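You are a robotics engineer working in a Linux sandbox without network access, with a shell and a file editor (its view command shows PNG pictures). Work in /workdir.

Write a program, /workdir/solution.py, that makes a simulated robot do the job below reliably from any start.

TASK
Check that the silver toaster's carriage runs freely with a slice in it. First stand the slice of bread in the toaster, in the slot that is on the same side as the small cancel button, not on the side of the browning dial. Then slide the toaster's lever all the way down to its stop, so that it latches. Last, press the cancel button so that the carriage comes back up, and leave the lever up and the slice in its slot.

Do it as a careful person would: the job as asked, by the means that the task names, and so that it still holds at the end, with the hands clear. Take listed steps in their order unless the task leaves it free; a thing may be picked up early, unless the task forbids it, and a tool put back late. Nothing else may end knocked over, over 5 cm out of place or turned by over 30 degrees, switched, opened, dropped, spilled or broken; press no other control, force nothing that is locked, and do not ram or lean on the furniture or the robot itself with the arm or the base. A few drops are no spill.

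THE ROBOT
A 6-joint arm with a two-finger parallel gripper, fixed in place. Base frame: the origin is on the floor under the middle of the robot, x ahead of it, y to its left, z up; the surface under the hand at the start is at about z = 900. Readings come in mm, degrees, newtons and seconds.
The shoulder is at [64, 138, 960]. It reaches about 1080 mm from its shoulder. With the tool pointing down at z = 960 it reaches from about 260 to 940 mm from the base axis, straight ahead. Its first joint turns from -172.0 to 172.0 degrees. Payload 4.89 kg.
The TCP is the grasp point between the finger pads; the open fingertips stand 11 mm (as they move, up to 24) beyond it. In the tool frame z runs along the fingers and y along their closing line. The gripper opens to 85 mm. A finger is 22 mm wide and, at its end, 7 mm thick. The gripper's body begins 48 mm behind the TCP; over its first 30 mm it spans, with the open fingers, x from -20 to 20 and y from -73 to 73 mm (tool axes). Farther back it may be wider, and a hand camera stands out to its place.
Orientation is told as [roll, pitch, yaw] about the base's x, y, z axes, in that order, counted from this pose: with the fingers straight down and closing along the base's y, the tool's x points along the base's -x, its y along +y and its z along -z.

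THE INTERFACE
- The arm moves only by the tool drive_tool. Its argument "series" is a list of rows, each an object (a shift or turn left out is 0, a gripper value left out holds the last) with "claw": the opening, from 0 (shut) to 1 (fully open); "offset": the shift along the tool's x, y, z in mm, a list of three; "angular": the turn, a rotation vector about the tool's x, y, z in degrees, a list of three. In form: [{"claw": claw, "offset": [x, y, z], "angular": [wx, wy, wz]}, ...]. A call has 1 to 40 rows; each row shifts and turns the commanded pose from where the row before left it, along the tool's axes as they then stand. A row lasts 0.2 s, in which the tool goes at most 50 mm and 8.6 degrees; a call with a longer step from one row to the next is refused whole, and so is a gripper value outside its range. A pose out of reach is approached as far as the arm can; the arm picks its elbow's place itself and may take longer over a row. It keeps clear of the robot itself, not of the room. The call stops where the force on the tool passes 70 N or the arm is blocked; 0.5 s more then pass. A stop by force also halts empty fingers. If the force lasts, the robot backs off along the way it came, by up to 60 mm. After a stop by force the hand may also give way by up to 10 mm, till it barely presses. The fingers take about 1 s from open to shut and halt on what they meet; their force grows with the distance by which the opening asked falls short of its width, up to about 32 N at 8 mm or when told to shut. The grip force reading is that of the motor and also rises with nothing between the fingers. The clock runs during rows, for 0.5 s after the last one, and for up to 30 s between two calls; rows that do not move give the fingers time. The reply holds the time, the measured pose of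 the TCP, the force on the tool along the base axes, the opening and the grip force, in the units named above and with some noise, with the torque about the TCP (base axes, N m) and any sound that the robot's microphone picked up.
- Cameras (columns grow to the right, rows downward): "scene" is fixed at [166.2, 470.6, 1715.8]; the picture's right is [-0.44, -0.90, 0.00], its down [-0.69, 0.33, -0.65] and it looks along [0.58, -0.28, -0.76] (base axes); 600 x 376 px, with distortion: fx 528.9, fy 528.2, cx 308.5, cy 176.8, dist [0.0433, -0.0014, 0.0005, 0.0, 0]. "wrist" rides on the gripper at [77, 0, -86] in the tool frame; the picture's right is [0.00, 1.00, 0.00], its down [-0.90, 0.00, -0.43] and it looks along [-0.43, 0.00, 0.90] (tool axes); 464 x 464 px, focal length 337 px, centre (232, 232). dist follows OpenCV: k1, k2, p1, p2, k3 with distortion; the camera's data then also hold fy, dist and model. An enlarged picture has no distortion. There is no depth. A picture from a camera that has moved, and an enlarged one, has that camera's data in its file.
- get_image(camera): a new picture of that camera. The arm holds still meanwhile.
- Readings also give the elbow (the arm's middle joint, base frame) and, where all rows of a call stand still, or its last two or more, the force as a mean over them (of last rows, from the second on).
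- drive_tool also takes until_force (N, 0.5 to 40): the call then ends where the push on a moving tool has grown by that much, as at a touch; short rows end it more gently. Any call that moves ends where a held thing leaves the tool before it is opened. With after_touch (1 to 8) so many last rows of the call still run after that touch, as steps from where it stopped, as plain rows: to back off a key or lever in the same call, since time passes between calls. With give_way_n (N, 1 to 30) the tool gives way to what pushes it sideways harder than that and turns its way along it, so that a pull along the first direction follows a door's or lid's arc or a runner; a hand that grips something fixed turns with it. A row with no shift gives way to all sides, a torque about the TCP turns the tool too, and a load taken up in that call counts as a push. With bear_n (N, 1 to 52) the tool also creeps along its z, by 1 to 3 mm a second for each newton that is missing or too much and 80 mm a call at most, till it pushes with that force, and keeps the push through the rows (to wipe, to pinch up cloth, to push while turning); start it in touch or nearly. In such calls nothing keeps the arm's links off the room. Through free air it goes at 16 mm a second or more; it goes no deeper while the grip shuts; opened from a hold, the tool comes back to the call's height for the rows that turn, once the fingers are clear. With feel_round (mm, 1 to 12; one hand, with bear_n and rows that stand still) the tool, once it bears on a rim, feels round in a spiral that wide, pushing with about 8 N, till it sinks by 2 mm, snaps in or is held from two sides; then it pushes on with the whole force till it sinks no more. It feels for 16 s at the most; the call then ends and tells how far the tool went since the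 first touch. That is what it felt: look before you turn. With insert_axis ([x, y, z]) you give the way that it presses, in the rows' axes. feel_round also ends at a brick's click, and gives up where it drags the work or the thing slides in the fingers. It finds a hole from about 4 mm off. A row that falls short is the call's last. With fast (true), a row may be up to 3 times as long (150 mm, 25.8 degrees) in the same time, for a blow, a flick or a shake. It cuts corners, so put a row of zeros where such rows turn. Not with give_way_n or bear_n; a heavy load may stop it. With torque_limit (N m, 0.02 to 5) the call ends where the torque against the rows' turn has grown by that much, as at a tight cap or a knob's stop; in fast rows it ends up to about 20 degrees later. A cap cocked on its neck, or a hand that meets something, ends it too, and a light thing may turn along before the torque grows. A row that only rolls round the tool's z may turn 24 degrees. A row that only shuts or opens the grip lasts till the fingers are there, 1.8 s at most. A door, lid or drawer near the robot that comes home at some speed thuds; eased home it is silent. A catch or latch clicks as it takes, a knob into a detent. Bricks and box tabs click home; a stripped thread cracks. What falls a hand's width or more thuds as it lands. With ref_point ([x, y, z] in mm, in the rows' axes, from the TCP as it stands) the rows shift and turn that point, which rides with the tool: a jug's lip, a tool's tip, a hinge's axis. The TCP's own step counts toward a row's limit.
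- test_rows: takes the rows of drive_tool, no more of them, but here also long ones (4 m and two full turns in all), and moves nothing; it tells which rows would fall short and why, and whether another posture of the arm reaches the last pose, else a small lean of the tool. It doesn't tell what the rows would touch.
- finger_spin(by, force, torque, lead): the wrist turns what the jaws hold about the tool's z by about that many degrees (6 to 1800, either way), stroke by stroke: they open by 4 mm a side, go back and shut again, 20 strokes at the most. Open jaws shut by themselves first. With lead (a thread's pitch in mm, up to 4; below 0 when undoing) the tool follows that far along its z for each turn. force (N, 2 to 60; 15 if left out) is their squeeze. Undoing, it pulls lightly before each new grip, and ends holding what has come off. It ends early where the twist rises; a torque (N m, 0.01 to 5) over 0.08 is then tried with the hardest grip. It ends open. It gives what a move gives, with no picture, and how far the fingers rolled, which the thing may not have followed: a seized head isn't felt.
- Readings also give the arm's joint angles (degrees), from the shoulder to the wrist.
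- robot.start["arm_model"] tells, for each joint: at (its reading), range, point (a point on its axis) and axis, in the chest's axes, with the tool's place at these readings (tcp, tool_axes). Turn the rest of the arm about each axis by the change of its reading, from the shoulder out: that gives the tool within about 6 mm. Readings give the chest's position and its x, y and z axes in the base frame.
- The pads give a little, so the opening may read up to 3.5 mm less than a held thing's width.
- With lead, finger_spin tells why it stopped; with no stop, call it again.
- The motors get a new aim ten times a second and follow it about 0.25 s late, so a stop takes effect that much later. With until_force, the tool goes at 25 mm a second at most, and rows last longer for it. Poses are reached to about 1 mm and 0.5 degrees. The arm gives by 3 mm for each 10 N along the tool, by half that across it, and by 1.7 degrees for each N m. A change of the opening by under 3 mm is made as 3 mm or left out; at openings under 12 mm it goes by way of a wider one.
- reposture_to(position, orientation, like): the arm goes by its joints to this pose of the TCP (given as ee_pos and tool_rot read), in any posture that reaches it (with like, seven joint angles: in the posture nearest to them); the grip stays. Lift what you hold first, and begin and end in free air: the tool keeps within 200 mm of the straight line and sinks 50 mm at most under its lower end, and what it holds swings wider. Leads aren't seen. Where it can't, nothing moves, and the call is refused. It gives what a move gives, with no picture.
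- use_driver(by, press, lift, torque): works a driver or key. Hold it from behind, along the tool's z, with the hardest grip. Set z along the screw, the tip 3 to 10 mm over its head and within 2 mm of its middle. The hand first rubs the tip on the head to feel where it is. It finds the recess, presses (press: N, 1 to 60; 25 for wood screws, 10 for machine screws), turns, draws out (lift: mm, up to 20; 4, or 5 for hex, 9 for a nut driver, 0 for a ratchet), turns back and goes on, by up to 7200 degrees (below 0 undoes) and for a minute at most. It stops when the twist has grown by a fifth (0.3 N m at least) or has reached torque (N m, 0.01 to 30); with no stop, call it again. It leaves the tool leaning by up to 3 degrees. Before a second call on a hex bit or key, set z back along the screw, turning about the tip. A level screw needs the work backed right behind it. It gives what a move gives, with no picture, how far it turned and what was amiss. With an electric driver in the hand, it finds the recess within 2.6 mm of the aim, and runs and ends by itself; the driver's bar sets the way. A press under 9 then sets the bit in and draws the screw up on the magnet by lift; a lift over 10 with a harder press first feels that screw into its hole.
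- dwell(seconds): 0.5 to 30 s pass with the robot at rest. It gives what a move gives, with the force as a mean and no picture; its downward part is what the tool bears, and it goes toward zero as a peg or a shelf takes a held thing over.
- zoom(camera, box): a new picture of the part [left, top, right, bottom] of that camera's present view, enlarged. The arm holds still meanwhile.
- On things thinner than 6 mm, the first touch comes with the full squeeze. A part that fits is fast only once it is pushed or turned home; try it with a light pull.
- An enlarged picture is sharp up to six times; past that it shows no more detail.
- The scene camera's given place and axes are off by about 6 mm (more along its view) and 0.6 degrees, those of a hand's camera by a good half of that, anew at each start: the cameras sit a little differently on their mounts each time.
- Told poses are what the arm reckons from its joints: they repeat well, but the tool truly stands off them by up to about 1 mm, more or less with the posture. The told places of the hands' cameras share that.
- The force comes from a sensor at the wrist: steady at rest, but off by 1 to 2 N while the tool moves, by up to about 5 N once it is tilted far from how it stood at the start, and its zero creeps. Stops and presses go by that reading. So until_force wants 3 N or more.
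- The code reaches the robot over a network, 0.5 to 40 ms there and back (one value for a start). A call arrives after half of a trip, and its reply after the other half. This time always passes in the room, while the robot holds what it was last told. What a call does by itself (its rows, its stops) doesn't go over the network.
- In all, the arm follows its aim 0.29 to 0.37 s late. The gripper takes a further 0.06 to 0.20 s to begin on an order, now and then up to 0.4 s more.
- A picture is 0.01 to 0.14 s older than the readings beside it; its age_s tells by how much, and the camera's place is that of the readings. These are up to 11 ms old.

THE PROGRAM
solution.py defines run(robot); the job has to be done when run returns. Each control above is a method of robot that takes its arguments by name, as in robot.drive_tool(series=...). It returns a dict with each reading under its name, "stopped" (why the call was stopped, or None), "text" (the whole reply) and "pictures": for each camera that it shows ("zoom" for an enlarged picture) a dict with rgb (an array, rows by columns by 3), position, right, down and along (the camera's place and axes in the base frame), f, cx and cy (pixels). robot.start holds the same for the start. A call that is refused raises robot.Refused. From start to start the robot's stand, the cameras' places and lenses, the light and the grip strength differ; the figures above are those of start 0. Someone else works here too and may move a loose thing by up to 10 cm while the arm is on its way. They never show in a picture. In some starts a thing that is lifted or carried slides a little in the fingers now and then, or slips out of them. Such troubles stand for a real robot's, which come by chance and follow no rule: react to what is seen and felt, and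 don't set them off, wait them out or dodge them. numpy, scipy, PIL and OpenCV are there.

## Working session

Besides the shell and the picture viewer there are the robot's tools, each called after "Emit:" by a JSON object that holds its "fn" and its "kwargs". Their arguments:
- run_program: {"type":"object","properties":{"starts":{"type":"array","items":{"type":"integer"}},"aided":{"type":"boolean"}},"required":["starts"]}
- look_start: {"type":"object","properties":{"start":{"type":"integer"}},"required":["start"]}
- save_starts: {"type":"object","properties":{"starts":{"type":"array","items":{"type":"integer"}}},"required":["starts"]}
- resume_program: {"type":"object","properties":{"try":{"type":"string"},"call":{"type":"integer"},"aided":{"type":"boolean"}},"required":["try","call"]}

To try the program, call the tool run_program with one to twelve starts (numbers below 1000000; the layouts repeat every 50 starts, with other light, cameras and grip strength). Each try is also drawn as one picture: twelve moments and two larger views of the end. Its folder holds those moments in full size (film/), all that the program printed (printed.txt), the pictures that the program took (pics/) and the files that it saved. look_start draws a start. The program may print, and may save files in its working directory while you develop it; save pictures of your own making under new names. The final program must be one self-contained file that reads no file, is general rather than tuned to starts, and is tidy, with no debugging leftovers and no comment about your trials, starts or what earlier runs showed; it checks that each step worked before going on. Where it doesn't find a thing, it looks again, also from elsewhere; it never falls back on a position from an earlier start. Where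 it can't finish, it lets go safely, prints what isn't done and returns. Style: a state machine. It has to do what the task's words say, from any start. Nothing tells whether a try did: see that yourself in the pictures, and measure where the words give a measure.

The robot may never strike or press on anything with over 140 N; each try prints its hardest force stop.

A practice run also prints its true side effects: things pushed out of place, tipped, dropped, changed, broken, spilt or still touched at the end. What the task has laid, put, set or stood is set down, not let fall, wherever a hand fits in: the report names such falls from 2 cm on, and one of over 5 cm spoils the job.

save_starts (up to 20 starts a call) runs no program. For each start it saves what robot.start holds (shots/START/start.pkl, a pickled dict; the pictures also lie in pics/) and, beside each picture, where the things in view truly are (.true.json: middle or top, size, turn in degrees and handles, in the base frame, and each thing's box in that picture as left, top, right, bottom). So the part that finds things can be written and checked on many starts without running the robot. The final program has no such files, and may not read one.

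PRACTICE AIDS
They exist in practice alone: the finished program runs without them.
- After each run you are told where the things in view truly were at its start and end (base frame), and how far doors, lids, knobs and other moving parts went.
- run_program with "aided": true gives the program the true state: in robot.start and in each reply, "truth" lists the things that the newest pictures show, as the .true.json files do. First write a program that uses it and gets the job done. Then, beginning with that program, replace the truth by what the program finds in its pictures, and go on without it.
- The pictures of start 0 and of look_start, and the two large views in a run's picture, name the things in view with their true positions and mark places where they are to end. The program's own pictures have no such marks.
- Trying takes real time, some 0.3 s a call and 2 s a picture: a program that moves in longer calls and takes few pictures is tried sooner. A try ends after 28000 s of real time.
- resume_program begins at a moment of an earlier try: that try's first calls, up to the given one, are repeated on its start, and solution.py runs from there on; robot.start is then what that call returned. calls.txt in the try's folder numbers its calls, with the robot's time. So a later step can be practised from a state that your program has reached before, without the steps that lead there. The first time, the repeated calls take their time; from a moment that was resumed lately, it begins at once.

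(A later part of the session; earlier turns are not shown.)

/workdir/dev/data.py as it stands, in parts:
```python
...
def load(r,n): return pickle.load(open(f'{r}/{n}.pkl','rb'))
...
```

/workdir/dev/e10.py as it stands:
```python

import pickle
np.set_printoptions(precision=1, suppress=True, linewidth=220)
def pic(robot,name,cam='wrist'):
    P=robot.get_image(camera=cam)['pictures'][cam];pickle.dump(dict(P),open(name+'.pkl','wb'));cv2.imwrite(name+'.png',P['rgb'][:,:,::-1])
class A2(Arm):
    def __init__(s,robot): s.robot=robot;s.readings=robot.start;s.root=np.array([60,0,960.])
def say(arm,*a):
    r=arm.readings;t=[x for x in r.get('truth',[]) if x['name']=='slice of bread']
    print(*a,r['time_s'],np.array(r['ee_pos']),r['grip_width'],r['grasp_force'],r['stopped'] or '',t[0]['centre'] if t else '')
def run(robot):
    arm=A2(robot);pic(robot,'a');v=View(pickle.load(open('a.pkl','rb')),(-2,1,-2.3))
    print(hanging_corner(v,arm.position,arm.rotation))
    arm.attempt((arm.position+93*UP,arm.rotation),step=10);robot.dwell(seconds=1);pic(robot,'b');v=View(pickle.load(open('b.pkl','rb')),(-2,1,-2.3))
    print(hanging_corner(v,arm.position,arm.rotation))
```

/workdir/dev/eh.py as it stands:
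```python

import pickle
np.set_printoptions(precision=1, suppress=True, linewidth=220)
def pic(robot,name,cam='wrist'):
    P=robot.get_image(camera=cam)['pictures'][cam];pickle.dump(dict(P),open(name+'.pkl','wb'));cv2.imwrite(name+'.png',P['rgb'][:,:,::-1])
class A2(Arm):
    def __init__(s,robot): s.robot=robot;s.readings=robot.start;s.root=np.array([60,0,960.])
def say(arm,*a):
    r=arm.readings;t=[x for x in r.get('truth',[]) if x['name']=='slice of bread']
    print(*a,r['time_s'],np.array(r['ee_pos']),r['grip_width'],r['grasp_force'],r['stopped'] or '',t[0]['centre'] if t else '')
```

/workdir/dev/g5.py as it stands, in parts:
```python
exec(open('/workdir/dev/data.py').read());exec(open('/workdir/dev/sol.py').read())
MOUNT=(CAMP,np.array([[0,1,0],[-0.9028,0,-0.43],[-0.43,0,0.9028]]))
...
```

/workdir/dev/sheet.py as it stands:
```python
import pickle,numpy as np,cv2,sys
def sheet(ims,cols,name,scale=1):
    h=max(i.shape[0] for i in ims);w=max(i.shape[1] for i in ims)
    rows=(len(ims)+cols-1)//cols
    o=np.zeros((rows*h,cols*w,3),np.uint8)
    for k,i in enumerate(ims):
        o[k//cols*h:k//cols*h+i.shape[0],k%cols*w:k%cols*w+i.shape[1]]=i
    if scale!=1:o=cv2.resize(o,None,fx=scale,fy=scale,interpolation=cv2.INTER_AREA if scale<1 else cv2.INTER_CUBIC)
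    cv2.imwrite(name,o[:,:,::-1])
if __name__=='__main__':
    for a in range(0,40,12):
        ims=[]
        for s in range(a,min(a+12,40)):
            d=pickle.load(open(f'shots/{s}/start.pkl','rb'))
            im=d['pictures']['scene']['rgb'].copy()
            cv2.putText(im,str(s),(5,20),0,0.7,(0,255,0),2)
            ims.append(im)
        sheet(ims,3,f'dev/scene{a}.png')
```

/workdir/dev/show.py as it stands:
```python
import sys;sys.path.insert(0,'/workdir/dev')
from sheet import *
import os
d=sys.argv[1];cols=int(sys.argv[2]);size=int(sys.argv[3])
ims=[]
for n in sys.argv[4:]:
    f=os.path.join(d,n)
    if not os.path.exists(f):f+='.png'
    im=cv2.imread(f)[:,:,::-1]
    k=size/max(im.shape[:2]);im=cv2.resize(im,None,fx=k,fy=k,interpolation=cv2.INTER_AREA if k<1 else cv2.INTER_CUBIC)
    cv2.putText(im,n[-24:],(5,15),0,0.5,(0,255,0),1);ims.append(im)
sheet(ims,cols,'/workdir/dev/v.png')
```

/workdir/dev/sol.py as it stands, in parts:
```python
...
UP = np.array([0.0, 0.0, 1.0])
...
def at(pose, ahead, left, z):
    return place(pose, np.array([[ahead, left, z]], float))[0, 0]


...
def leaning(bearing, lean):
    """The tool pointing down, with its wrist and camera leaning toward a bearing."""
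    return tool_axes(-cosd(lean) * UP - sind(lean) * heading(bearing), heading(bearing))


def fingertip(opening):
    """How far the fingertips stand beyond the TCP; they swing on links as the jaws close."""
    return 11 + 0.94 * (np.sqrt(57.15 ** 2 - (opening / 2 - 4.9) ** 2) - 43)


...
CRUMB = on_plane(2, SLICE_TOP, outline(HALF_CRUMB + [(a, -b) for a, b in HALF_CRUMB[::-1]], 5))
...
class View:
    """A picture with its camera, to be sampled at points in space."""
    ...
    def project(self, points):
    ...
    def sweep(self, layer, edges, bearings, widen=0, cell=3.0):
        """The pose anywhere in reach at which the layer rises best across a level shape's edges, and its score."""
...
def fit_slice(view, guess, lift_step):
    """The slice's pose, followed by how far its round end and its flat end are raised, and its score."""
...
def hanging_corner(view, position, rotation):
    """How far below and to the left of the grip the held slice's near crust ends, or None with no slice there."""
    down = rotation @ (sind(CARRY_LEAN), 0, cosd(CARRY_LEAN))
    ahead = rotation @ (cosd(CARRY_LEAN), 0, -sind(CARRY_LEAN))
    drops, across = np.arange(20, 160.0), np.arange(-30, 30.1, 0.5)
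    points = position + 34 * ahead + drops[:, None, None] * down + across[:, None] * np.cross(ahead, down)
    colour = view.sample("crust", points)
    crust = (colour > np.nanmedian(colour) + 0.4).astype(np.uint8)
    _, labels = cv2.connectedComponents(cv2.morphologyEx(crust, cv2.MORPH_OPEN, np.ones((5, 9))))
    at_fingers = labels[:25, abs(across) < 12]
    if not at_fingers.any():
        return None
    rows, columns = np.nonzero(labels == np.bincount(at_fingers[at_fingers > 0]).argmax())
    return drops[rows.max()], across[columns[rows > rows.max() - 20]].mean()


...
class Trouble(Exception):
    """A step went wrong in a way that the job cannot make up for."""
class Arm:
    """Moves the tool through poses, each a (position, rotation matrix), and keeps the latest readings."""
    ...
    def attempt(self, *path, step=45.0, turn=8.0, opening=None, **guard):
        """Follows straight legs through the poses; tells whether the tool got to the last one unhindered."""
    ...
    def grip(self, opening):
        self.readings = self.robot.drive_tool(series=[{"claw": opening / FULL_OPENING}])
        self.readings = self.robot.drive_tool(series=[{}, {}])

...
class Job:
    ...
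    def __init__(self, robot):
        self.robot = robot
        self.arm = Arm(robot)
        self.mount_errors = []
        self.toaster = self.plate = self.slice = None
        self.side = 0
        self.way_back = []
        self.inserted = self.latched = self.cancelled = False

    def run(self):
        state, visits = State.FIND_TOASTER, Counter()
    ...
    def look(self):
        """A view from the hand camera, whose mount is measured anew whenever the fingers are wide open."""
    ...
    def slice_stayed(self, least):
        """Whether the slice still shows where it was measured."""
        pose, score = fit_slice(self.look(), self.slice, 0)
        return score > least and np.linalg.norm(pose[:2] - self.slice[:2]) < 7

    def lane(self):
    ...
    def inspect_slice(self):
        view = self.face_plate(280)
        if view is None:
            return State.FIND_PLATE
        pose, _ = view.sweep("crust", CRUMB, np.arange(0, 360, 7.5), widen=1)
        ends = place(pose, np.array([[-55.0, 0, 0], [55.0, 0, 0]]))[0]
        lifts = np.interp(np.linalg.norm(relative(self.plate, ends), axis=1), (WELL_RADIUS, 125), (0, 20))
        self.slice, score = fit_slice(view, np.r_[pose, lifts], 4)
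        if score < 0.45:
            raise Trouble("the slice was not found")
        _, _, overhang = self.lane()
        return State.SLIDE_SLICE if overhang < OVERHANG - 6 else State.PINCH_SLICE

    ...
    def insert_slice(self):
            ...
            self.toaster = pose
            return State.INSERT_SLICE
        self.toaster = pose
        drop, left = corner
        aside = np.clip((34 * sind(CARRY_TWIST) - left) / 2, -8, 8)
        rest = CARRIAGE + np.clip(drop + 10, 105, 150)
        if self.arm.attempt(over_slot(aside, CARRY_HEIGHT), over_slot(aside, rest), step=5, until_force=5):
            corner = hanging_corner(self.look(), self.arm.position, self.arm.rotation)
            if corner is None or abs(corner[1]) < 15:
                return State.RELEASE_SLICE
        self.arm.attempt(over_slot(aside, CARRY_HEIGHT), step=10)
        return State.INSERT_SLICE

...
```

View /workdir/dev/v.png

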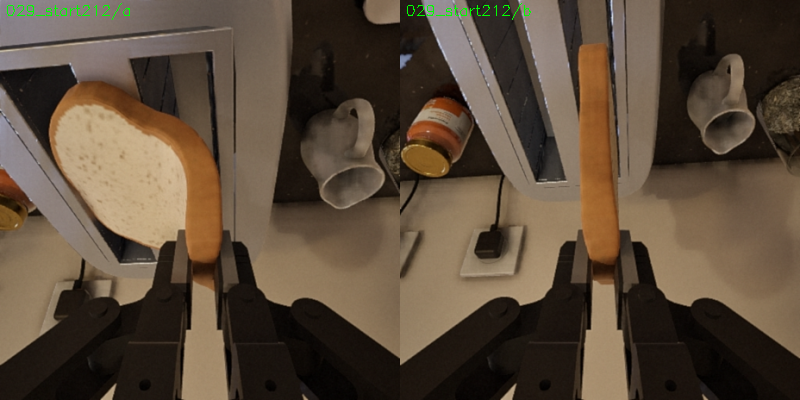

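```bash
cd /workdir; python3 - <<'E'
s=open('dev/sol.py').read()
def rep(a,b):
    global s
    assert s.count(a)==1,(s.count(a),a)
    s=s.replace(a,b)
rep("np.arange(-30, 30.1, 0.5)","np.arange(-60, 60.1, 0.5)")
rep("abs(corner[1]) < 15","abs(corner[1]) < 24")
rep('''        """Whether the slice still shows where it was measured."""
        pose, score = fit_slice(self.look(), self.slice, 0)
        return score > least and np.linalg.norm(pose[:2] - self.slice[:2]) < 7
''','''        """Whether the slice still shows where it was measured; two like measurements outweigh a poor view."""
        pose, score = fit_slice(self.look(), self.slice, 0)
        return self.measured_twice or (score > least and np.linalg.norm(pose[:2] - self.slice[:2]) < 7)
''')
rep('''        self.slice, score = fit_slice(view, np.r_[pose, lifts], 4)
        if score < 0.45:
            raise Trouble("the slice was not found")
''','''        pose, score = fit_slice(view, np.r_[pose, lifts], 4)
        if score < 0.45:
            raise Trouble("the slice was not found")
        self.measured_twice = self.slice is not None and np.linalg.norm(pose[:2] - self.slice[:2]) < 4
        self.slice = pose
''')
rep("        self.inserted = self.latched = self.cancelled = False\n\n","        self.measured_twice = False\n        self.inserted = self.latched = self.cancelled = False\n\n")
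open('dev/sol.py','w').write(s)
E
cat > dev/h4.py <<'E'
import sys,glob,pickle,re
sys.path.insert(0,'/workdir/dev')
from sol import *
for d in sorted(glob.glob('runs/028_*')+glob.glob('runs/019_start21[2-5]')):
    t=open(d+'/log.txt').read();errs=[np.array(m.split(),float) for m in re.findall(r'fit_mount_error \(\[(.*)\]',t)]
    for p,old in re.findall(r'(p\d\d) wrist\n +hanging_corner (.*)',t):
        P=pickle.load(open(f'{d}/{p}.pkl','rb'));s=P['state0'];R=Rotation.from_euler('xyz',s['tool_rot'],degrees=True).as_matrix()@Arm.FINGERS_DOWN
        print(d[-3:],old,np.round(hanging_corner(View(P,np.median(errs,axis=0)),np.array(s['ee_pos']),R),1),end=' | ')
    print()
P=pickle.load(open('runs/029_start212/a.pkl','rb'));print(hanging_corner(View(P,(-2,1,-2.3)),np.array([685.5,396.9,1157.1]),leaning(219.5,25)))
E
python3 dev/h4.py; cat dev/sol.py dev/trace.py > solution.py
```

```text
212 (130.00, 7.20) [130.    7.2] | 212 (127.00, 17.96) [127.   17.9] | 
213 (105.00, 4.57) [105.    4.6] | 213 (104.00, 7.59) [105.    7.6] | 
214 (95.00, 4.34) [96.   4.3] | 214 (96.00, 6.13) [97.   6.2] | 
215 (104.00, 6.52) [104.    6.6] | 215 (106.00, 2.22) [106.    2.3] | 
212 (94.00, 5.83) [94.   5.9] | 212 (95.00, 4.92) [95.  5.] | 212 (65.00, 13.11) [63.   8.1] | 
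216 (97.00, 5.81) [97.   5.8] | 216 (98.00, 6.10) [98.  6.] | 216 (62.00, 7.54) [62.   7.5] | 
223 (99.00, 4.70) [100.    4.7] | 223 (99.00, 4.57) [99.   4.5] | 223 (63.00, 4.48) [63.   4.4] | 
224 (100.00, 3.61) [100.    3.6] | 224 (101.00, 4.45) [102.    4.3] | 224 (67.00, 4.71) [67.   4.6] | 
225 (91.00, 4.97) [91.  5.] | 225 (93.00, 4.29) [93.   4.1] | 225 (46.00, 3.89) [46.   3.9] | 
226 (92.00, 5.81) [92.   5.7] | 226 (93.00, 5.06) [93.  5.] | 226 (60.00, 7.14) [60.   7.1] | 
(np.float64(87.0), np.float64(46.86590436590436))
```

Emit:
{"fn": "run_program", "kwargs": {"starts": [227,228,229,230,231,232,233,234,235,236,237,238]}}

```text
start 227: the program ran to its end; ended at 87 s after 61 calls; force stops 0; side effects: none; picture: runs/030_start227/film.png
truly, at the start (base frame, mm): slice of bread middle [820.0, 112.0, 913.0]; toaster lever middle [708.0, 369.0, 1026.0], slid to -0.0 (shut 0.0, open 76.0); toaster cancel button middle [612.0, 315.0, 938.0], slid to -0.0 (shut 0.0, open 2.0)
truly, at the end (base frame, mm): slice of bread middle [698.0, 406.0, 1074.0]; toaster lever middle [708.0, 369.0, 1026.0], slid to -0.0 (shut 0.0, open 76.0); toaster cancel button middle [612.0, 315.0, 938.0], slid to -0.0 (shut 0.0, open 2.0); toaster browning dial middle [652.0, 270.0, 938.0], turned to 100.0 degrees (shut 0.0, open 250.0); toaster middle [730.0, 390.0, 995.0], turned -45.0 degrees; kitchen scale tare button middle [434.0, 385.0, 919.0], slid to -0.0 (shut 0.0, open 2.0); kitchen scale middle [456.0, 484.0, 909.0], turned -45.0 degrees; side plate middle [820.0, 113.0, 910.0], turned -45.0 degrees
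truly, parts that move: toaster lever slides from 0 (shut) to 76 (open) mm: -0 at the start, -0 to 75.7 on the way, -0 at the end; toaster cancel button slides from 0 (shut) to 2 (open) mm: -0 at the start, -0 to 1.6 on the way, -0 at the end; toaster browning dial turns from 0 (shut) to 250 (open) degrees: 100 at the start, 100 to 100 on the way, 100 at the end; kitchen scale tare button slides from 0 (shut) to 2 (open) mm: -0 at the start, -0 to -0 on the way, -0 at the end; kettle lid turns from 0 (shut) to 82 (open) degrees: -0 at the start, -0 to -0 on the way, -0 at the end; kettle switch turns from 0 (shut) to 14 (open) degrees: 0 at the start, 0 to 0 on the way, 0 at the end
Done: the slice stands in the cancel-side slot; the lever latched and came back up on cancel.
finT cheT finP insS sliS insS pinS lifS insS relS cheT latL cheT preC cheT

start 228: the program ran to its end; ended at 91 s after 61 calls; force stops 0; side effects: none; picture: runs/030_start228/film.png
truly, at the start (base frame, mm): slice of bread middle [890.0, 183.0, 913.0]; toaster lever middle [778.0, 439.0, 1026.0], slid to -0.0 (shut 0.0, open 76.0); toaster cancel button middle [682.0, 386.0, 938.0], slid to -0.0 (shut 0.0, open 2.0)
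truly, at the end (base frame, mm): slice of bread middle [769.0, 477.0, 1074.0]; toaster lever middle [778.0, 439.0, 1026.0], slid to -0.0 (shut 0.0, open 76.0); toaster cancel button middle [682.0, 386.0, 938.0], slid to -0.0 (shut 0.0, open 2.0); toaster browning dial middle [722.0, 341.0, 938.0], turned to 100.0 degrees (shut 0.0, open 250.0); toaster middle [800.0, 461.0, 995.0], turned -45.0 degrees; kitchen scale tare button middle [505.0, 455.0, 919.0], slid to -0.0 (shut 0.0, open 2.0); kitchen scale middle [527.0, 555.0, 909.0], turned -45.0 degrees; side plate middle [891.0, 184.0, 910.0], turned -45.0 degrees
truly, parts that move: toaster lever slides from 0 (shut) to 76 (open) mm: -0 at the start, -0 to 75.7 on the way, -0 at the end; toaster cancel button slides from 0 (shut) to 2 (open) mm: -0 at the start, -0 to 1.6 on the way, -0 at the end; kitchen scale tare button slides from 0 (shut) to 2 (open) mm: -0 at the start, -0 to -0 on the way, -0 at the end; toaster browning dial turns from 0 (shut) to 250 (open) degrees: 100 at the start, 100 to 100 on the way, 100 at the end; kettle lid turns from 0 (shut) to 82 (open) degrees: -0 at the start, -0 to -0 on the way, -0 at the end; kettle switch turns from 0 (shut) to 14 (open) degrees: 0 at the start, 0 to 0 on the way, 0 at the end
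Done: the slice stands in the cancel-side slot; the lever latched and came back up on cancel.
finT cheT finP insS sliS insS pinS lifS insS relS cheT latL cheT preC cheT

start 229: the program ran to its end; ended at 88 s after 61 calls; force stops 0; side effects: none; picture: runs/030_start229/film.png
truly, at the start (base frame, mm): slice of bread middle [855.0, 148.0, 913.0]; toaster lever middle [743.0, 404.0, 1026.0], slid to -0.0 (shut 0.0, open 76.0); toaster cancel button middle [647.0, 350.0, 938.0], slid to -0.0 (shut 0.0, open 2.0)
truly, at the end (base frame, mm): slice of bread middle [736.0, 444.0, 1074.0]; toaster lever middle [743.0, 404.0, 1026.0], slid to -0.0 (shut 0.0, open 76.0); toaster cancel button middle [647.0, 350.0, 938.0], slid to -0.0 (shut 0.0, open 2.0); toaster browning dial middle [687.0, 305.0, 938.0], turned to 100.0 degrees (shut 0.0, open 250.0); toaster middle [765.0, 426.0, 995.0], turned -45.0 degrees; kitchen scale tare button middle [469.0, 420.0, 919.0], slid to -0.0 (shut 0.0, open 2.0); side plate middle [856.0, 149.0, 910.0], turned -45.0 degrees; kitchen scale middle [491.0, 520.0, 909.0], turned -45.0 degrees
truly, parts that move: toaster lever slides from 0 (shut) to 76 (open) mm: -0 at the start, -0 to 75.7 on the way, -0 at the end; toaster cancel button slides from 0 (shut) to 2 (open) mm: -0 at the start, -0 to 1.7 on the way, -0 at the end; toaster browning dial turns from 0 (shut) to 250 (open) degrees: 100 at the start, 100 to 100 on the way, 100 at the end; kitchen scale tare button slides from 0 (shut) to 2 (open) mm: -0 at the start, -0 to -0 on the way, -0 at the end; kettle lid turns from 0 (shut) to 82 (open) degrees: -0 at the start, -0 to -0 on the way, -0 at the end; kettle switch turns from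 0 (shut) to 14 (open) degrees: 0 at the start, 0 to 0 on the way, 0 at the end
Done: the slice stands in the cancel-side slot; the lever latched and came back up on cancel.
finT cheT finP insS sliS insS pinS lifS insS relS cheT latL cheT preC cheT

start 230: the program ran to its end; ended at 88 s after 61 calls; force stops 0; side effects: none; picture: runs/030_start230/film.png
truly, at the start (base frame, mm): slice of bread middle [820.0, 183.0, 913.0]; toaster lever middle [708.0, 439.0, 1026.0], slid to -0.0 (shut 0.0, open 76.0); toaster cancel button middle [612.0, 386.0, 938.0], slid to -0.0 (shut 0.0, open 2.0); kitchen scale tare button middle [434.0, 455.0, 919.0], slid to -0.0 (shut 0.0, open 2.0)
truly, at the end (base frame, mm): slice of bread middle [702.0, 481.0, 1074.0]; toaster lever middle [708.0, 439.0, 1026.0], slid to -0.0 (shut 0.0, open 76.0); toaster cancel button middle [612.0, 386.0, 938.0], slid to -0.0 (shut 0.0, open 2.0); toaster browning dial middle [652.0, 341.0, 938.0], turned to 100.0 degrees (shut 0.0, open 250.0); toaster middle [730.0, 461.0, 995.0], turned -45.0 degrees; kitchen scale tare button middle [434.0, 455.0, 919.0], slid to -0.0 (shut 0.0, open 2.0); side plate middle [820.0, 184.0, 910.0], turned -45.0 degrees; kitchen scale middle [456.0, 555.0, 909.0], turned -45.0 degrees
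truly, parts that move: toaster lever slides from 0 (shut) to 76 (open) mm: -0 at the start, -0 to 75.6 on the way, -0 at the end; toaster cancel button slides from 0 (shut) to 2 (open) mm: -0 at the start, -0 to 1.6 on the way, -0 at the end; kitchen scale tare button slides from 0 (shut) to 2 (open) mm: -0 at the start, -0 to -0 on the way, -0 at the end; toaster browning dial turns from 0 (shut) to 250 (open) degrees: 100 at the start, 100 to 100 on the way, 100 at the end; kettle lid turns from 0 (shut) to 82 (open) degrees: -0 at the start, -0 to -0 on the way, -0 at the end; kettle switch turns from 0 (shut) to 14 (open) degrees: 0 at the start, 0 to 0 on the way, 0 at the end
Done: the slice stands in the cancel-side slot; the lever latched and came back up on cancel.
finT cheT finP insS sliS insS pinS lifS insS relS cheT latL cheT preC cheT

start 231: the program ran to its end; ended at 90 s after 61 calls; force stops 0; side effects: none; picture: runs/030_start231/film.png
truly, at the start (base frame, mm): slice of bread middle [891.0, 112.0, 913.0]; toaster lever middle [778.0, 368.0, 1026.0], slid to -0.0 (shut 0.0, open 76.0); toaster cancel button middle [683.0, 315.0, 938.0], slid to -0.0 (shut 0.0, open 2.0); kitchen scale tare button middle [505.0, 385.0, 919.0], slid to -0.0 (shut 0.0, open 2.0)
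truly, at the end (base frame, mm): slice of bread middle [771.0, 407.0, 1073.0]; toaster lever middle [779.0, 368.0, 1026.0], slid to -0.0 (shut 0.0, open 76.0); toaster cancel button middle [683.0, 315.0, 938.0], slid to -0.0 (shut 0.0, open 2.0); toaster browning dial middle [722.0, 270.0, 938.0], turned to 100.0 degrees (shut 0.0, open 250.0); toaster middle [800.0, 390.0, 995.0], turned -45.0 degrees; kitchen scale tare button middle [505.0, 385.0, 919.0], slid to -0.0 (shut 0.0, open 2.0); kitchen scale middle [527.0, 484.0, 909.0], turned -45.0 degrees; side plate middle [891.0, 113.0, 910.0], turned -45.0 degrees
truly, parts that move: toaster lever slides from 0 (shut) to 76 (open) mm: -0 at the start, -0 to 75.7 on the way, -0 at the end; toaster cancel button slides from 0 (shut) to 2 (open) mm: -0 at the start, -0 to 1.7 on the way, -0 at the end; kitchen scale tare button slides from 0 (shut) to 2 (open) mm: -0 at the start, -0 to -0 on the way, -0 at the end; toaster browning dial turns from 0 (shut) to 250 (open) degrees: 100 at the start, 100 to 100 on the way, 100 at the end; kettle lid turns from 0 (shut) to 82 (open) degrees: -0 at the start, -0 to -0 on the way, -0 at the end; kettle switch turns from 0 (shut) to 14 (open) degrees: 0 at the start, 0 to 0 on the way, 0 at the end; top wide drawer slides from 0 (shut) to 360 (open) mm: 0 at the start, 0 to 0 on the way, 0 at the end
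Done: the slice stands in the cancel-side slot; the lever latched and came back up on cancel.
finT cheT finP insS sliS insS pinS lifS insS relS cheT latL cheT preC cheT

start 232: the program ran to its end; ended at 87 s after 61 calls; force stops 0; side effects: none; picture: runs/030_start232/film.png
truly, at the start (base frame, mm): slice of bread middle [820.0, 112.0, 913.0]; toaster lever middle [708.0, 369.0, 1026.0], slid to -0.0 (shut 0.0, open 76.0); toaster cancel button middle [612.0, 315.0, 938.0], slid to -0.0 (shut 0.0, open 2.0); toaster browning dial middle [652.0, 270.0, 938.0], turned to 100.0 degrees (shut 0.0, open 250.0); kitchen scale tare button middle [434.0, 385.0, 919.0], slid to -0.0 (shut 0.0, open 2.0)
truly, at the end (base frame, mm): slice of bread middle [698.0, 405.0, 1073.0]; toaster lever middle [708.0, 369.0, 1026.0], slid to -0.0 (shut 0.0, open 76.0); toaster cancel button middle [612.0, 315.0, 938.0], slid to -0.0 (shut 0.0, open 2.0); toaster browning dial middle [652.0, 270.0, 938.0], turned to 100.0 degrees (shut 0.0, open 250.0); toaster middle [730.0, 390.0, 995.0], turned -45.0 degrees; kitchen scale tare button middle [434.0, 385.0, 919.0], slid to -0.0 (shut 0.0, open 2.0); kitchen scale middle [456.0, 484.0, 909.0], turned -45.0 degrees; side plate middle [820.0, 113.0, 910.0], turned -45.0 degrees
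truly, parts that move: toaster lever slides from 0 (shut) to 76 (open) mm: -0 at the start, -0 to 75.7 on the way, -0 at the end; toaster cancel button slides from 0 (shut) to 2 (open) mm: -0 at the start, -0 to 1.7 on the way, -0 at the end; toaster browning dial turns from 0 (shut) to 250 (open) degrees: 100 at the start, 100 to 100 on the way, 100 at the end; kitchen scale tare button slides from 0 (shut) to 2 (open) mm: -0 at the start, -0 to -0 on the way, -0 at the end; kettle lid turns from 0 (shut) to 82 (open) degrees: -0 at the start, -0 to -0 on the way, -0 at the end; kettle switch turns from 0 (shut) to 14 (open) degrees: 0 at the start, 0 to 0 on the way, 0 at the end
Done: the slice stands in the cancel-side slot; the lever latched and came back up on cancel.
finT cheT finP insS sliS insS pinS lifS insS relS cheT latL cheT preC cheT

start 233: the program ran to its end; ended at 87 s after 61 calls; force stops 0; side effects: none; picture: runs/030_start233/film.png
truly, at the start (base frame, mm): slice of bread middle [890.0, 183.0, 913.0]; toaster lever middle [778.0, 439.0, 1026.0], slid to -0.0 (shut 0.0, open 76.0); toaster cancel button middle [682.0, 386.0, 938.0], slid to -0.0 (shut 0.0, open 2.0)
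truly, at the end (base frame, mm): slice of bread middle [769.0, 477.0, 1074.0]; toaster lever middle [778.0, 439.0, 1026.0], slid to -0.0 (shut 0.0, open 76.0); toaster cancel button middle [682.0, 386.0, 938.0], slid to -0.0 (shut 0.0, open 2.0); toaster browning dial middle [722.0, 341.0, 938.0], turned to 100.0 degrees (shut 0.0, open 250.0); toaster middle [800.0, 461.0, 995.0], turned -45.0 degrees; kitchen scale tare button middle [505.0, 455.0, 919.0], slid to -0.0 (shut 0.0, open 2.0); side plate middle [891.0, 184.0, 910.0], turned -45.0 degrees; kitchen scale middle [527.0, 555.0, 909.0], turned -45.0 degrees
truly, parts that move: toaster lever slides from 0 (shut) to 76 (open) mm: -0 at the start, -0 to 75.8 on the way, -0 at the end; toaster cancel button slides from 0 (shut) to 2 (open) mm: -0 at the start, -0 to 1.6 on the way, -0 at the end; toaster browning dial turns from 0 (shut) to 250 (open) degrees: 100 at the start, 100 to 100 on the way, 100 at the end; kitchen scale tare button slides from 0 (shut) to 2 (open) mm: -0 at the start, -0 to -0 on the way, -0 at the end; kettle lid turns from 0 (shut) to 82 (open) degrees: -0 at the start, -0 to -0 on the way, -0 at the end; kettle switch turns from 0 (shut) to 14 (open) degrees: 0 at the start, 0 to 0 on the way, 0 at the end
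Done: the slice stands in the cancel-side slot; the lever latched and came back up on cancel.
finT cheT finP insS sliS insS pinS lifS insS relS cheT latL cheT preC cheT

start 234: the program ran to its end; ended at 87 s after 61 calls; force stops 0; side effects: none; picture: runs/030_start234/film.png
truly, at the start (base frame, mm): slice of bread middle [855.0, 148.0, 913.0]; left toaster slot top [745.0, 446.0, 1020.0], turned 45.0 degrees; toaster lever middle [743.0, 404.0, 1026.0], slid to -0.0 (shut 0.0, open 76.0)
truly, at the end (base frame, mm): slice of bread middle [733.0, 440.0, 1074.0]; toaster lever middle [743.0, 404.0, 1026.0], slid to -0.0 (shut 0.0, open 76.0); toaster cancel button middle [647.0, 350.0, 938.0], slid to -0.0 (shut 0.0, open 2.0); toaster browning dial middle [687.0, 305.0, 938.0], turned to 100.0 degrees (shut 0.0, open 250.0); toaster middle [765.0, 426.0, 995.0], turned -45.0 degrees; kitchen scale tare button middle [469.0, 420.0, 919.0], slid to -0.0 (shut 0.0, open 2.0); side plate middle [856.0, 149.0, 910.0], turned -45.0 degrees; kitchen scale middle [491.0, 520.0, 909.0], turned -45.0 degrees
truly, parts that move: toaster lever slides from 0 (shut) to 76 (open) mm: -0 at the start, -0 to 75.7 on the way, -0 at the end; toaster browning dial turns from 0 (shut) to 250 (open) degrees: 100 at the start, 100 to 100 on the way, 100 at the end; kitchen scale tare button slides from 0 (shut) to 2 (open) mm: -0 at the start, -0 to -0 on the way, -0 at the end; toaster cancel button slides from 0 (shut) to 2 (open) mm: -0 at the start, -0 to 1.7 on the way, -0 at the end; kettle lid turns from 0 (shut) to 82 (open) degrees: -0 at the start, -0 to -0 on the way, -0 at the end; kettle switch turns from 0 (shut) to 14 (open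) degrees: 0 at the start, 0 to 0 on the way, 0 at the end
Done: the slice stands in the cancel-side slot; the lever latched and came back up on cancel.
finT cheT finP insS sliS insS pinS lifS insS relS cheT latL cheT preC cheT

start 235: the program ran to its end; ended at 89 s after 61 calls; force stops 0; side effects: none; picture: runs/030_start235/film.png
truly, at the start (base frame, mm): slice of bread middle [890.0, 112.0, 913.0]; toaster lever middle [778.0, 369.0, 1026.0], slid to -0.0 (shut 0.0, open 76.0); toaster cancel button middle [682.0, 315.0, 938.0], slid to -0.0 (shut 0.0, open 2.0); kitchen scale tare button middle [505.0, 385.0, 919.0], slid to -0.0 (shut 0.0, open 2.0); kitchen scale middle [527.0, 484.0, 909.0], turned -45.0 degrees
truly, at the end (base frame, mm): slice of bread middle [769.0, 406.0, 1074.0]; toaster lever middle [778.0, 369.0, 1026.0], slid to -0.0 (shut 0.0, open 76.0); toaster cancel button middle [682.0, 315.0, 938.0], slid to -0.0 (shut 0.0, open 2.0); toaster browning dial middle [722.0, 270.0, 938.0], turned to 100.0 degrees (shut 0.0, open 250.0); toaster middle [800.0, 390.0, 995.0], turned -45.0 degrees; kitchen scale tare button middle [505.0, 385.0, 919.0], slid to -0.0 (shut 0.0, open 2.0); kitchen scale middle [527.0, 484.0, 909.0], turned -45.0 degrees; side plate middle [891.0, 113.0, 910.0], turned -45.0 degrees
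truly, parts that move: toaster lever slides from 0 (shut) to 76 (open) mm: -0 at the start, -0 to 75.8 on the way, -0 at the end; toaster cancel button slides from 0 (shut) to 2 (open) mm: -0 at the start, -0 to 1.7 on the way, -0 at the end; kitchen scale tare button slides from 0 (shut) to 2 (open) mm: -0 at the start, -0 to -0 on the way, -0 at the end; toaster browning dial turns from 0 (shut) to 250 (open) degrees: 100 at the start, 100 to 100 on the way, 100 at the end; kettle lid turns from 0 (shut) to 82 (open) degrees: -0 at the start, -0 to -0 on the way, -0 at the end; kettle switch turns from 0 (shut) to 14 (open) degrees: 0 at the start, 0 to 0 on the way, 0 at the end
Done: the slice stands in the cancel-side slot; the lever latched and came back up on cancel.
finT cheT finP insS sliS insS pinS lifS insS relS cheT latL cheT preC cheT

start 236: the program ran to its end; ended at 87 s after 61 calls; force stops 0; side effects: none; picture: runs/030_start236/film.png
truly, at the start (base frame, mm): slice of bread middle [820.0, 112.0, 913.0]; toaster lever middle [708.0, 369.0, 1026.0], slid to -0.0 (shut 0.0, open 76.0); toaster cancel button middle [612.0, 315.0, 938.0], slid to -0.0 (shut 0.0, open 2.0)
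truly, at the end (base frame, mm): slice of bread middle [701.0, 409.0, 1074.0]; toaster lever middle [708.0, 369.0, 1026.0], slid to -0.0 (shut 0.0, open 76.0); toaster cancel button middle [612.0, 315.0, 938.0], slid to -0.0 (shut 0.0, open 2.0); toaster browning dial middle [652.0, 270.0, 938.0], turned to 100.0 degrees (shut 0.0, open 250.0); toaster middle [730.0, 390.0, 995.0], turned -45.0 degrees; kitchen scale tare button middle [434.0, 385.0, 919.0], slid to -0.0 (shut 0.0, open 2.0); kitchen scale middle [456.0, 484.0, 909.0], turned -45.0 degrees; side plate middle [820.0, 113.0, 910.0], turned -45.0 degrees
truly, parts that move: toaster lever slides from 0 (shut) to 76 (open) mm: -0 at the start, -0 to 75.7 on the way, -0 at the end; toaster cancel button slides from 0 (shut) to 2 (open) mm: -0 at the start, -0 to 1.7 on the way, -0 at the end; toaster browning dial turns from 0 (shut) to 250 (open) degrees: 100 at the start, 100 to 100 on the way, 100 at the end; kitchen scale tare button slides from 0 (shut) to 2 (open) mm: -0 at the start, -0 to -0 on the way, -0 at the end; kettle lid turns from 0 (shut) to 82 (open) degrees: -0 at the start, -0 to -0 on the way, -0 at the end; kettle switch turns from 0 (shut) to 14 (open) degrees: 0 at the start, 0 to 0 on the way, 0 at the end; top wide drawer slides from 0 (shut) to 360 (open) mm: 0 at the start, 0 to 0 on the way, 0 at the end
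Done: the slice stands in the cancel-side slot; the lever latched and came back up on cancel.
finT cheT finP insS sliS insS pinS lifS insS relS cheT latL cheT preC cheT

start 237: the program ran to its end; ended at 91 s after 61 calls; force stops 0; side effects: none; picture: runs/030_start237/film.png
truly, at the start (base frame, mm): slice of bread middle [890.0, 183.0, 913.0]; toaster lever middle [778.0, 439.0, 1026.0], slid to -0.0 (shut 0.0, open 76.0); toaster cancel button middle [682.0, 386.0, 938.0], slid to -0.0 (shut 0.0, open 2.0)
truly, at the end (base frame, mm): slice of bread middle [771.0, 479.0, 1074.0]; toaster lever middle [778.0, 439.0, 1026.0], slid to -0.0 (shut 0.0, open 76.0); toaster cancel button middle [682.0, 386.0, 938.0], slid to -0.0 (shut 0.0, open 2.0); toaster browning dial middle [722.0, 341.0, 938.0], turned to 100.0 degrees (shut 0.0, open 250.0); toaster middle [800.0, 461.0, 995.0], turned -45.0 degrees; kitchen scale tare button middle [505.0, 455.0, 919.0], slid to -0.0 (shut 0.0, open 2.0); kitchen scale middle [527.0, 555.0, 909.0], turned -45.0 degrees; side plate middle [891.0, 184.0, 910.0], turned -45.0 degrees
truly, parts that move: toaster lever slides from 0 (shut) to 76 (open) mm: -0 at the start, -0 to 75.8 on the way, -0 at the end; toaster cancel button slides from 0 (shut) to 2 (open) mm: -0 at the start, -0 to 1.6 on the way, -0 at the end; toaster browning dial turns from 0 (shut) to 250 (open) degrees: 100 at the start, 100 to 100 on the way, 100 at the end; kitchen scale tare button slides from 0 (shut) to 2 (open) mm: -0 at the start, -0 to -0 on the way, -0 at the end; kettle lid turns from 0 (shut) to 82 (open) degrees: -0 at the start, -0 to -0 on the way, -0 at the end; kettle switch turns from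 0 (shut) to 14 (open) degrees: 0 at the start, 0 to 0 on the way, 0 at the end
Done: the slice stands in the cancel-side slot; the lever latched and came back up on cancel.
finT cheT finP insS sliS insS pinS lifS insS relS cheT latL cheT preC cheT

start 238: the program ran to its end; ended at 91 s after 61 calls; force stops 0; side effects: none; picture: runs/030_start238/film.png
truly, at the start (base frame, mm): slice of bread middle [855.0, 148.0, 913.0]; toaster lever middle [743.0, 404.0, 1026.0], slid to -0.0 (shut 0.0, open 76.0); toaster cancel button middle [647.0, 350.0, 938.0], slid to -0.0 (shut 0.0, open 2.0)
truly, at the end (base frame, mm): slice of bread middle [733.0, 440.0, 1074.0]; toaster lever middle [743.0, 404.0, 1026.0], slid to -0.0 (shut 0.0, open 76.0); toaster cancel button middle [647.0, 350.0, 938.0], slid to -0.0 (shut 0.0, open 2.0); toaster browning dial middle [687.0, 305.0, 938.0], turned to 100.0 degrees (shut 0.0, open 250.0); toaster middle [765.0, 426.0, 995.0], turned -45.0 degrees; kitchen scale tare button middle [470.0, 420.0, 919.0], slid to -0.0 (shut 0.0, open 2.0); kitchen scale middle [491.0, 520.0, 909.0], turned -45.0 degrees; side plate middle [856.0, 148.0, 910.0], turned -45.0 degrees
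truly, parts that move: toaster lever slides from 0 (shut) to 76 (open) mm: -0 at the start, -0 to 75.7 on the way, -0 at the end; toaster cancel button slides from 0 (shut) to 2 (open) mm: -0 at the start, -0 to 1.7 on the way, -0 at the end; toaster browning dial turns from 0 (shut) to 250 (open) degrees: 100 at the start, 100 to 100 on the way, 100 at the end; kitchen scale tare button slides from 0 (shut) to 2 (open) mm: -0 at the start, -0 to -0 on the way, -0 at the end; kettle lid turns from 0 (shut) to 82 (open) degrees: -0 at the start, -0 to -0 on the way, -0 at the end; kettle switch turns from 0 (shut) to 14 (open) degrees: 0 at the start, 0 to 0 on the way, 0 at the end
Done: the slice stands in the cancel-side slot; the lever latched and came back up on cancel.
finT cheT finP insS sliS insS pinS lifS insS relS cheT latL cheT preC cheT
```

```bash
cd /workdir; cp dev/sol.py dev/sol_v2.py; grep -n "fit_slice\|#1[0-9] \|#3[0-9] " runs/028_start224/log.txt | cut -c1-110 | head -24; cat dev/eh.py > dev/e10.py; cat >> dev/e10.py <<'E'
def snap(robot,arm,n,X):
    P=robot.get_image(camera='scene')['pictures']['scene'];c=View(P).project(np.asarray(X,float));h=70
    r=robot.zoom(camera='scene',box=[int(max(0,c[0]-h)),int(max(0,c[1]-h)),int(min(600,c[0]+h)),int(min(376,c[1]+h))])
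    cv2.imwrite(n+'.png',r['pictures']['zoom']['rgb'][:,:,::-1]);arm.readings=dict(arm.readings,truth=r['truth']);say(arm,n)
def run(robot):
    arm=A2(robot);S=np.array([855.,148,225])
    b=S[2]-45;corner=at(S,56,-49.5,0);C=np.r_[corner[:2],b];R=leaning(b,10)
    def tips(depth,z,w): return at(C,-depth,0,z)-R[:,2]*fingertip(w),R
    arm.attempt(tips(27,980,85),opening=85);arm.attempt(tips(27,913,85),step=10,until_force=6);snap(robot,arm,'a0',corner+920*UP)
    for i,w in enumerate((65,50,40)):
        arm.attempt(tips(27,913,w),opening=w);arm.grip(w);snap(robot,arm,'a%d'%(i+1),corner+920*UP)
    for i,z in enumerate((950,1000,1080)):
        arm.attempt(tips(27+(z-913)*.3,z,40),step=10);snap(robot,arm,'b%d'%i,corner+960*UP)
    pic(robot,'w')
E
cat dev/sol.py dev/e10.py > solution.py
```

```text
22:  #10 t 7.3 [ 737.3   46.1 1214.3] F [-0.3  0.  -0.2] w 85.1 0.1 [-9, 24, 0, 51, 78, 86, -54]  
23:  #11 p05 wrist
28:  #13 t 9.0 [ 795.4   87.8 1083.5] F [-0.2 -0.5 -0.3] w 85.1 0.1 [-5, 32, 0, 59, 93, 87, -50]  
29:  #14 p06 wrist
34:    fit_slice ([853.8 146.2 225.5  -2.5  -0.5], 0.84)
38:  #15 t 11.9 [901.5 195.2 998.9] F [-0.5 -0.5 -0.9] w 45.2 0.1 [0, 45, 0, 54, 113, 76, -43]  
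39:  #16 p07 wrist
40:    fit_slice ([855.8 147.5 225.5  -2.5  -0.5], 0.43)
41:  #17 t 15.0 [901.3 195.2 938.7] F [-0.1 -1.1 -0.4] w 45.2 0.1 [0, 47, 0, 60, 121, 76, -44]  
42:  #18 t 19.1 [842.5 134.  935.7] F [ 0.1 -0.7 -0.6] w 45.2 0.0 [-5, 38, 0, 76, 126, 75, -48]  
43:  #19 t 20.7 [ 846.   139.  1025.5] F [-0.5 -0.6 -0.9] w 45.2 0.0 [-4, 34, 0, 67, 115, 75, -48]  
51:    fit_slice ([800.2  91.2 225.2  -3.   16. ], 0.81)
57:    fit_slice ([799.2  93.2 225.2  -3.   16. ], 0.42)
63:  #30 t 39.0 [751.6  77.8 943.1] F [-0.4  0.1 -1.5] w 9.1 1.5 [-15, 32, 0, 118, 205, 60, 71]  
64:  #31 t 40.0 [751.6  77.8 943.1] F [-0.3  0.  -1.4] w 9.1 1.9 [-15, 32, 0, 118, 205, 60, 71]  
67:  #32 t 43.0 [ 817.4  145.1 1060.3] F [-0.2  0.7  0.1] w 9.1 1.0 [7, 32, 0, 68, 116, 109, 49]  
68:  #33 t 45.9 [ 789.6  114.4 1249.3] F [-0.5 -1.  -1.9] w 9.1 1.1 [-8, 22, 0, 55, 94, 72, -45]  
69:  #34 p10 wrist
72:  #35 t 48.7 [ 718.4  418.9 1250.2] F [-0.3 -1.4 -1.2] w 9.1 1.2 [20, 27, 0, 50, 100, 82, -18]  
73:  #36 t 50.2 [ 718.5  418.6 1250.1] F [-0.1 -1.6 -1.2] w 9.1 1.0 [20, 27, 0, 50, 101, 82, -18]  
74:  #37 p11 wrist
77:  #38 t 55.9 [ 721.5  422.3 1131.2] F [-0.5 -1.1 -0.6] w 9.1 1.7 [20, 26, 0, 68, 118, 82, -19]  
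78:  #39 p12 wrist
```

Emit:
{"fn": "resume_program", "kwargs": {"try": "runs/028_start224", "call": 14, "aided": true}}

```text
start 224: the program ran to its end; ended at 30 s after 29 calls; force stops 0; side effects: toaster lever was not taken as far as it goes; picture: runs/031_start224/film.png
truly, at the start (base frame, mm): slice of bread middle [855.0, 148.0, 913.0]; toaster lever middle [743.0, 404.0, 1026.0], slid to -0.0 (shut 0.0, open 76.0); toaster cancel button middle [647.0, 350.0, 938.0], slid to -0.0 (shut 0.0, open 2.0)
truly, at the end (base frame, mm): slice of bread middle [857.0, 151.0, 913.0]; toaster lever middle [743.0, 404.0, 1026.0], slid to -0.0 (shut 0.0, open 76.0); toaster cancel button middle [647.0, 350.0, 938.0], slid to -0.0 (shut 0.0, open 2.0); side plate middle [856.0, 149.0, 910.0], turned -45.0 degrees; yellow mug middle [966.0, -27.0, 948.0], turned 155.0 degrees; kettle lid middle [1121.0, 152.0, 1115.0], turned to -0.0 degrees (shut 0.0, open 82.0); lid middle [1004.0, 354.0, 999.0], turned -45.0 degrees; toaster browning dial middle [687.0, 305.0, 938.0], turned to 100.0 degrees (shut 0.0, open 250.0); kettle switch middle [1090.0, 47.0, 938.0], turned to 0.0 degrees (shut 0.0, open 14.0); orange marmalade jar middle [1004.0, 354.0, 951.0], turned -45.0 degrees; kettle middle [1141.0, 132.0, 1014.0], turned -45.0 degrees; toaster middle [765.0, 426.0, 995.0], turned -45.0 degrees; kettle base middle [1119.0, 154.0, 911.0], turned -45.0 degrees; kettle base plug middle [1179.0, 359.0, 1070.0], turned -45.0 degrees; toaster plug middle [1051.0, 486.0, 1070.0], turned -45.0 degrees; kettle base cord middle [1165.0, 312.0, 938.0]
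truly, parts that move: toaster lever slides from 0 (shut) to 76 (open) mm: -0 at the start, -0 to -0 on the way, -0 at the end; toaster cancel button slides from 0 (shut) to 2 (open) mm: -0 at the start, -0 to -0 on the way, -0 at the end; toaster browning dial turns from 0 (shut) to 250 (open) degrees: 100 at the start, 100 to 100 on the way, 100 at the end; kitchen scale tare button slides from 0 (shut) to 2 (open) mm: -0 at the start, -0 to -0 on the way, -0 at the end; kettle lid turns from 0 (shut) to 82 (open) degrees: -0 at the start, -0 to -0 on the way, -0 at the end; kettle switch turns from 0 (shut) to 14 (open) degrees: 0 at the start, 0 to 0 on the way, 0 at the end
a0 14.1 [805.8 144.6 924.2] 85.1 0.0  [855.0, 148.0, 913.0]
a1 17.5 [804.2 143.3 931.2] 65.2 0.2  [855.0, 149.0, 913.0]
a2 20.9 [803.6 142.8 933.6] 47.7 0.7  [855.0, 149.0, 913.0]
a3 24.2 [803.7 144.2 934.7] 38.0 0.7  [855.0, 149.0, 913.0]
b0 25.7 [814.4 143.5 971.6] 40.9 0.0  [857.0, 151.0, 913.0]
b1 27.6 [ 829.5  143.7 1022.1] 40.9 0.1  [857.0, 151.0, 913.0]
b2 30.1 [ 853.7  143.  1101.8] 40.9 0.1  [857.0, 151.0, 913.0]
```

```bash
cd /workdir; python3 dev/show.py runs/031_start224 4 360 a0 a1 a2 a3 b0 b1 b2 w
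```

```text
(no output)
```

View /workdir/dev/v.png

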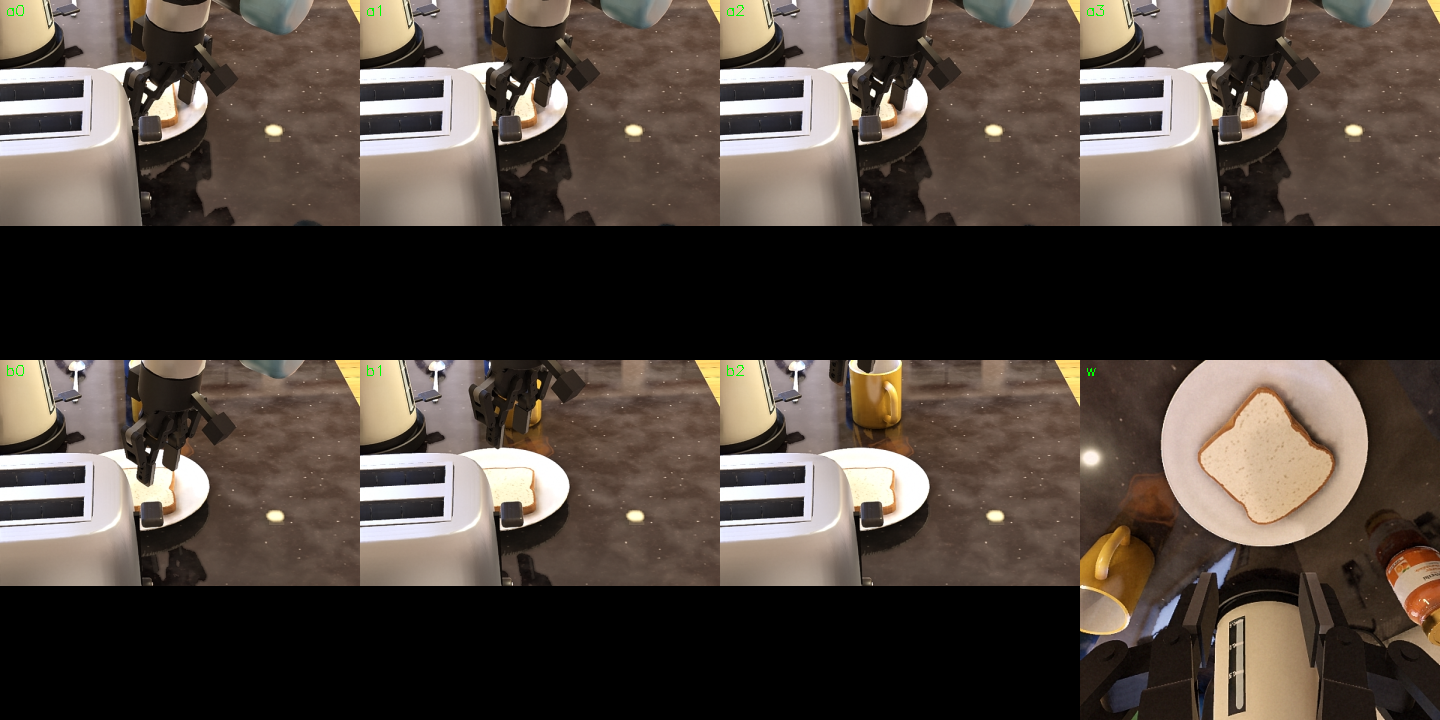

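```bash
cd /workdir; sed -i '/^def run(robot):/,$d' dev/e10.py; cp dev/e10.py dev/eh.py; cat >> dev/e10.py <<'E'
def run(robot):
    arm=A2(robot);Tt=np.array([765.,426,225]);R=arm.rotation
    arm.attempt((at(Tt,340,110,1100),R),(at(Tt,340,110,1015),R),(at(Tt,340,170,985),R),(at(Tt,340,205,950),R),step=20)
    arm.grip(85);arm.attempt((at(Tt,340,205,1100),R));snap(robot,arm,'a0',at(Tt,340,150,910))
    arm.attempt((at(Tt,380,150,1100),leaning(225,0)));pic(robot,'w')
    print([t for t in robot.dwell(seconds=0.5)['truth'] if 'bread' in t['name']])
E
cat dev/sol.py dev/e10.py > solution.py
```

```text
(no output)
```

Emit:
{"fn": "resume_program", "kwargs": {"try": "runs/028_start224", "call": 33, "aided": true}}

```text
start 224: the program ran to its end; ended at 58 s after 9 calls; force stops 0; side effects: toaster lever was not taken as far as it goes; picture: runs/032_start224/film.png
truly, at the start (base frame, mm): slice of bread middle [855.0, 148.0, 913.0]; toaster lever middle [743.0, 404.0, 1026.0], slid to -0.0 (shut 0.0, open 76.0); toaster cancel button middle [647.0, 350.0, 938.0], slid to -0.0 (shut 0.0, open 2.0)
truly, at the end (base frame, mm): slice of bread middle [659.0, 79.0, 907.0]; toaster lever middle [743.0, 404.0, 1026.0], slid to -0.0 (shut 0.0, open 76.0); toaster cancel button middle [647.0, 350.0, 938.0], slid to -0.0 (shut 0.0, open 2.0); toaster browning dial middle [687.0, 305.0, 938.0], turned to 100.0 degrees (shut 0.0, open 250.0); side plate middle [856.0, 149.0, 910.0], turned -45.0 degrees; yellow mug middle [966.0, -27.0, 948.0], turned 155.0 degrees; toaster middle [765.0, 426.0, 995.0], turned -45.0 degrees
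truly, parts that move: toaster lever slides from 0 (shut) to 76 (open) mm: -0 at the start, -0 to -0 on the way, -0 at the end; toaster cancel button slides from 0 (shut) to 2 (open) mm: -0 at the start, -0 to -0 on the way, -0 at the end; toaster browning dial turns from 0 (shut) to 250 (open) degrees: 100 at the start, 100 to 100 on the way, 100 at the end; kettle switch turns from 0 (shut) to 14 (open) degrees: 0 at the start, 0 to 0 on the way, 0 at the end; kettle lid turns from 0 (shut) to 82 (open) degrees: -0 at the start, -0 to -0 on the way, -0 at the end
a0 55.6 [ 669.    40.3 1100.2] 85.1 0.0  [659.0, 79.0, 907.0]
[{'name': 'slice of bread', 'centre': [659.0, 79.0, 907.0], 'corners': [[679.0, 13.0, 903.0], [727.0, 88.0, 910.0], [649.0, 146.0, 903.0], [592.0, 67.0, 907.0]], 'top_z': 913.0}]
```

```bash
cd /workdir; cat dev/eh.py > dev/e10.py; cat >> dev/e10.py <<'E'
def run(robot):
    arm=A2(robot);pic(robot,'w0');v=View(pickle.load(open('w0.pkl','rb')))
    pose,sc=v.sweep('crust',CRUMB-[[0,0,7],[0,0,0]],np.arange(0,360,7.5),widen=1);S,sc2=fit_slice(v,np.r_[pose,-7,-7],0);print(pose,sc,S,sc2)
    opts=[(abs((S[2]+a-225+180)%360-180),a,c) for a,c in((-45,(56,-49.5)),(45,(56,49.5)))];_,a,c=min(opts);print(opts)
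    b=S[2]+a;corner=at(S,*c,0);C=np.r_[corner[:2],b]
    if abs((b-225+180)%360-180)>90:b+=180
    R=leaning(b,0)
    def tips(depth,z,w): return at(C,-depth,0,z)-R[:,2]*fingertip(w),R
    D=28
    arm.attempt(tips(D,980,85),opening=85);arm.attempt(tips(D,904,85),step=10,until_force=6);snap(robot,arm,'a0',corner+920*UP)
    for i,w in enumerate((60,40,25)):
        arm.attempt(tips(D,902.5,w),opening=w);arm.grip(w);snap(robot,arm,'a%d'%(i+1),corner+920*UP)
    for i,z in enumerate((940,1000,1080)):
        arm.attempt(tips(D+(z-903)*.3,z,25),step=10);snap(robot,arm,'b%d'%i,corner+960*UP)
    pic(robot,'w')
E
cat dev/sol.py dev/e10.py > solution.py; cat runs/032_start224/calls.txt | tail -3
```

```text
40 57.1 s drive_tool
41 57.1 s get_image
42 58.1 s dwell
```

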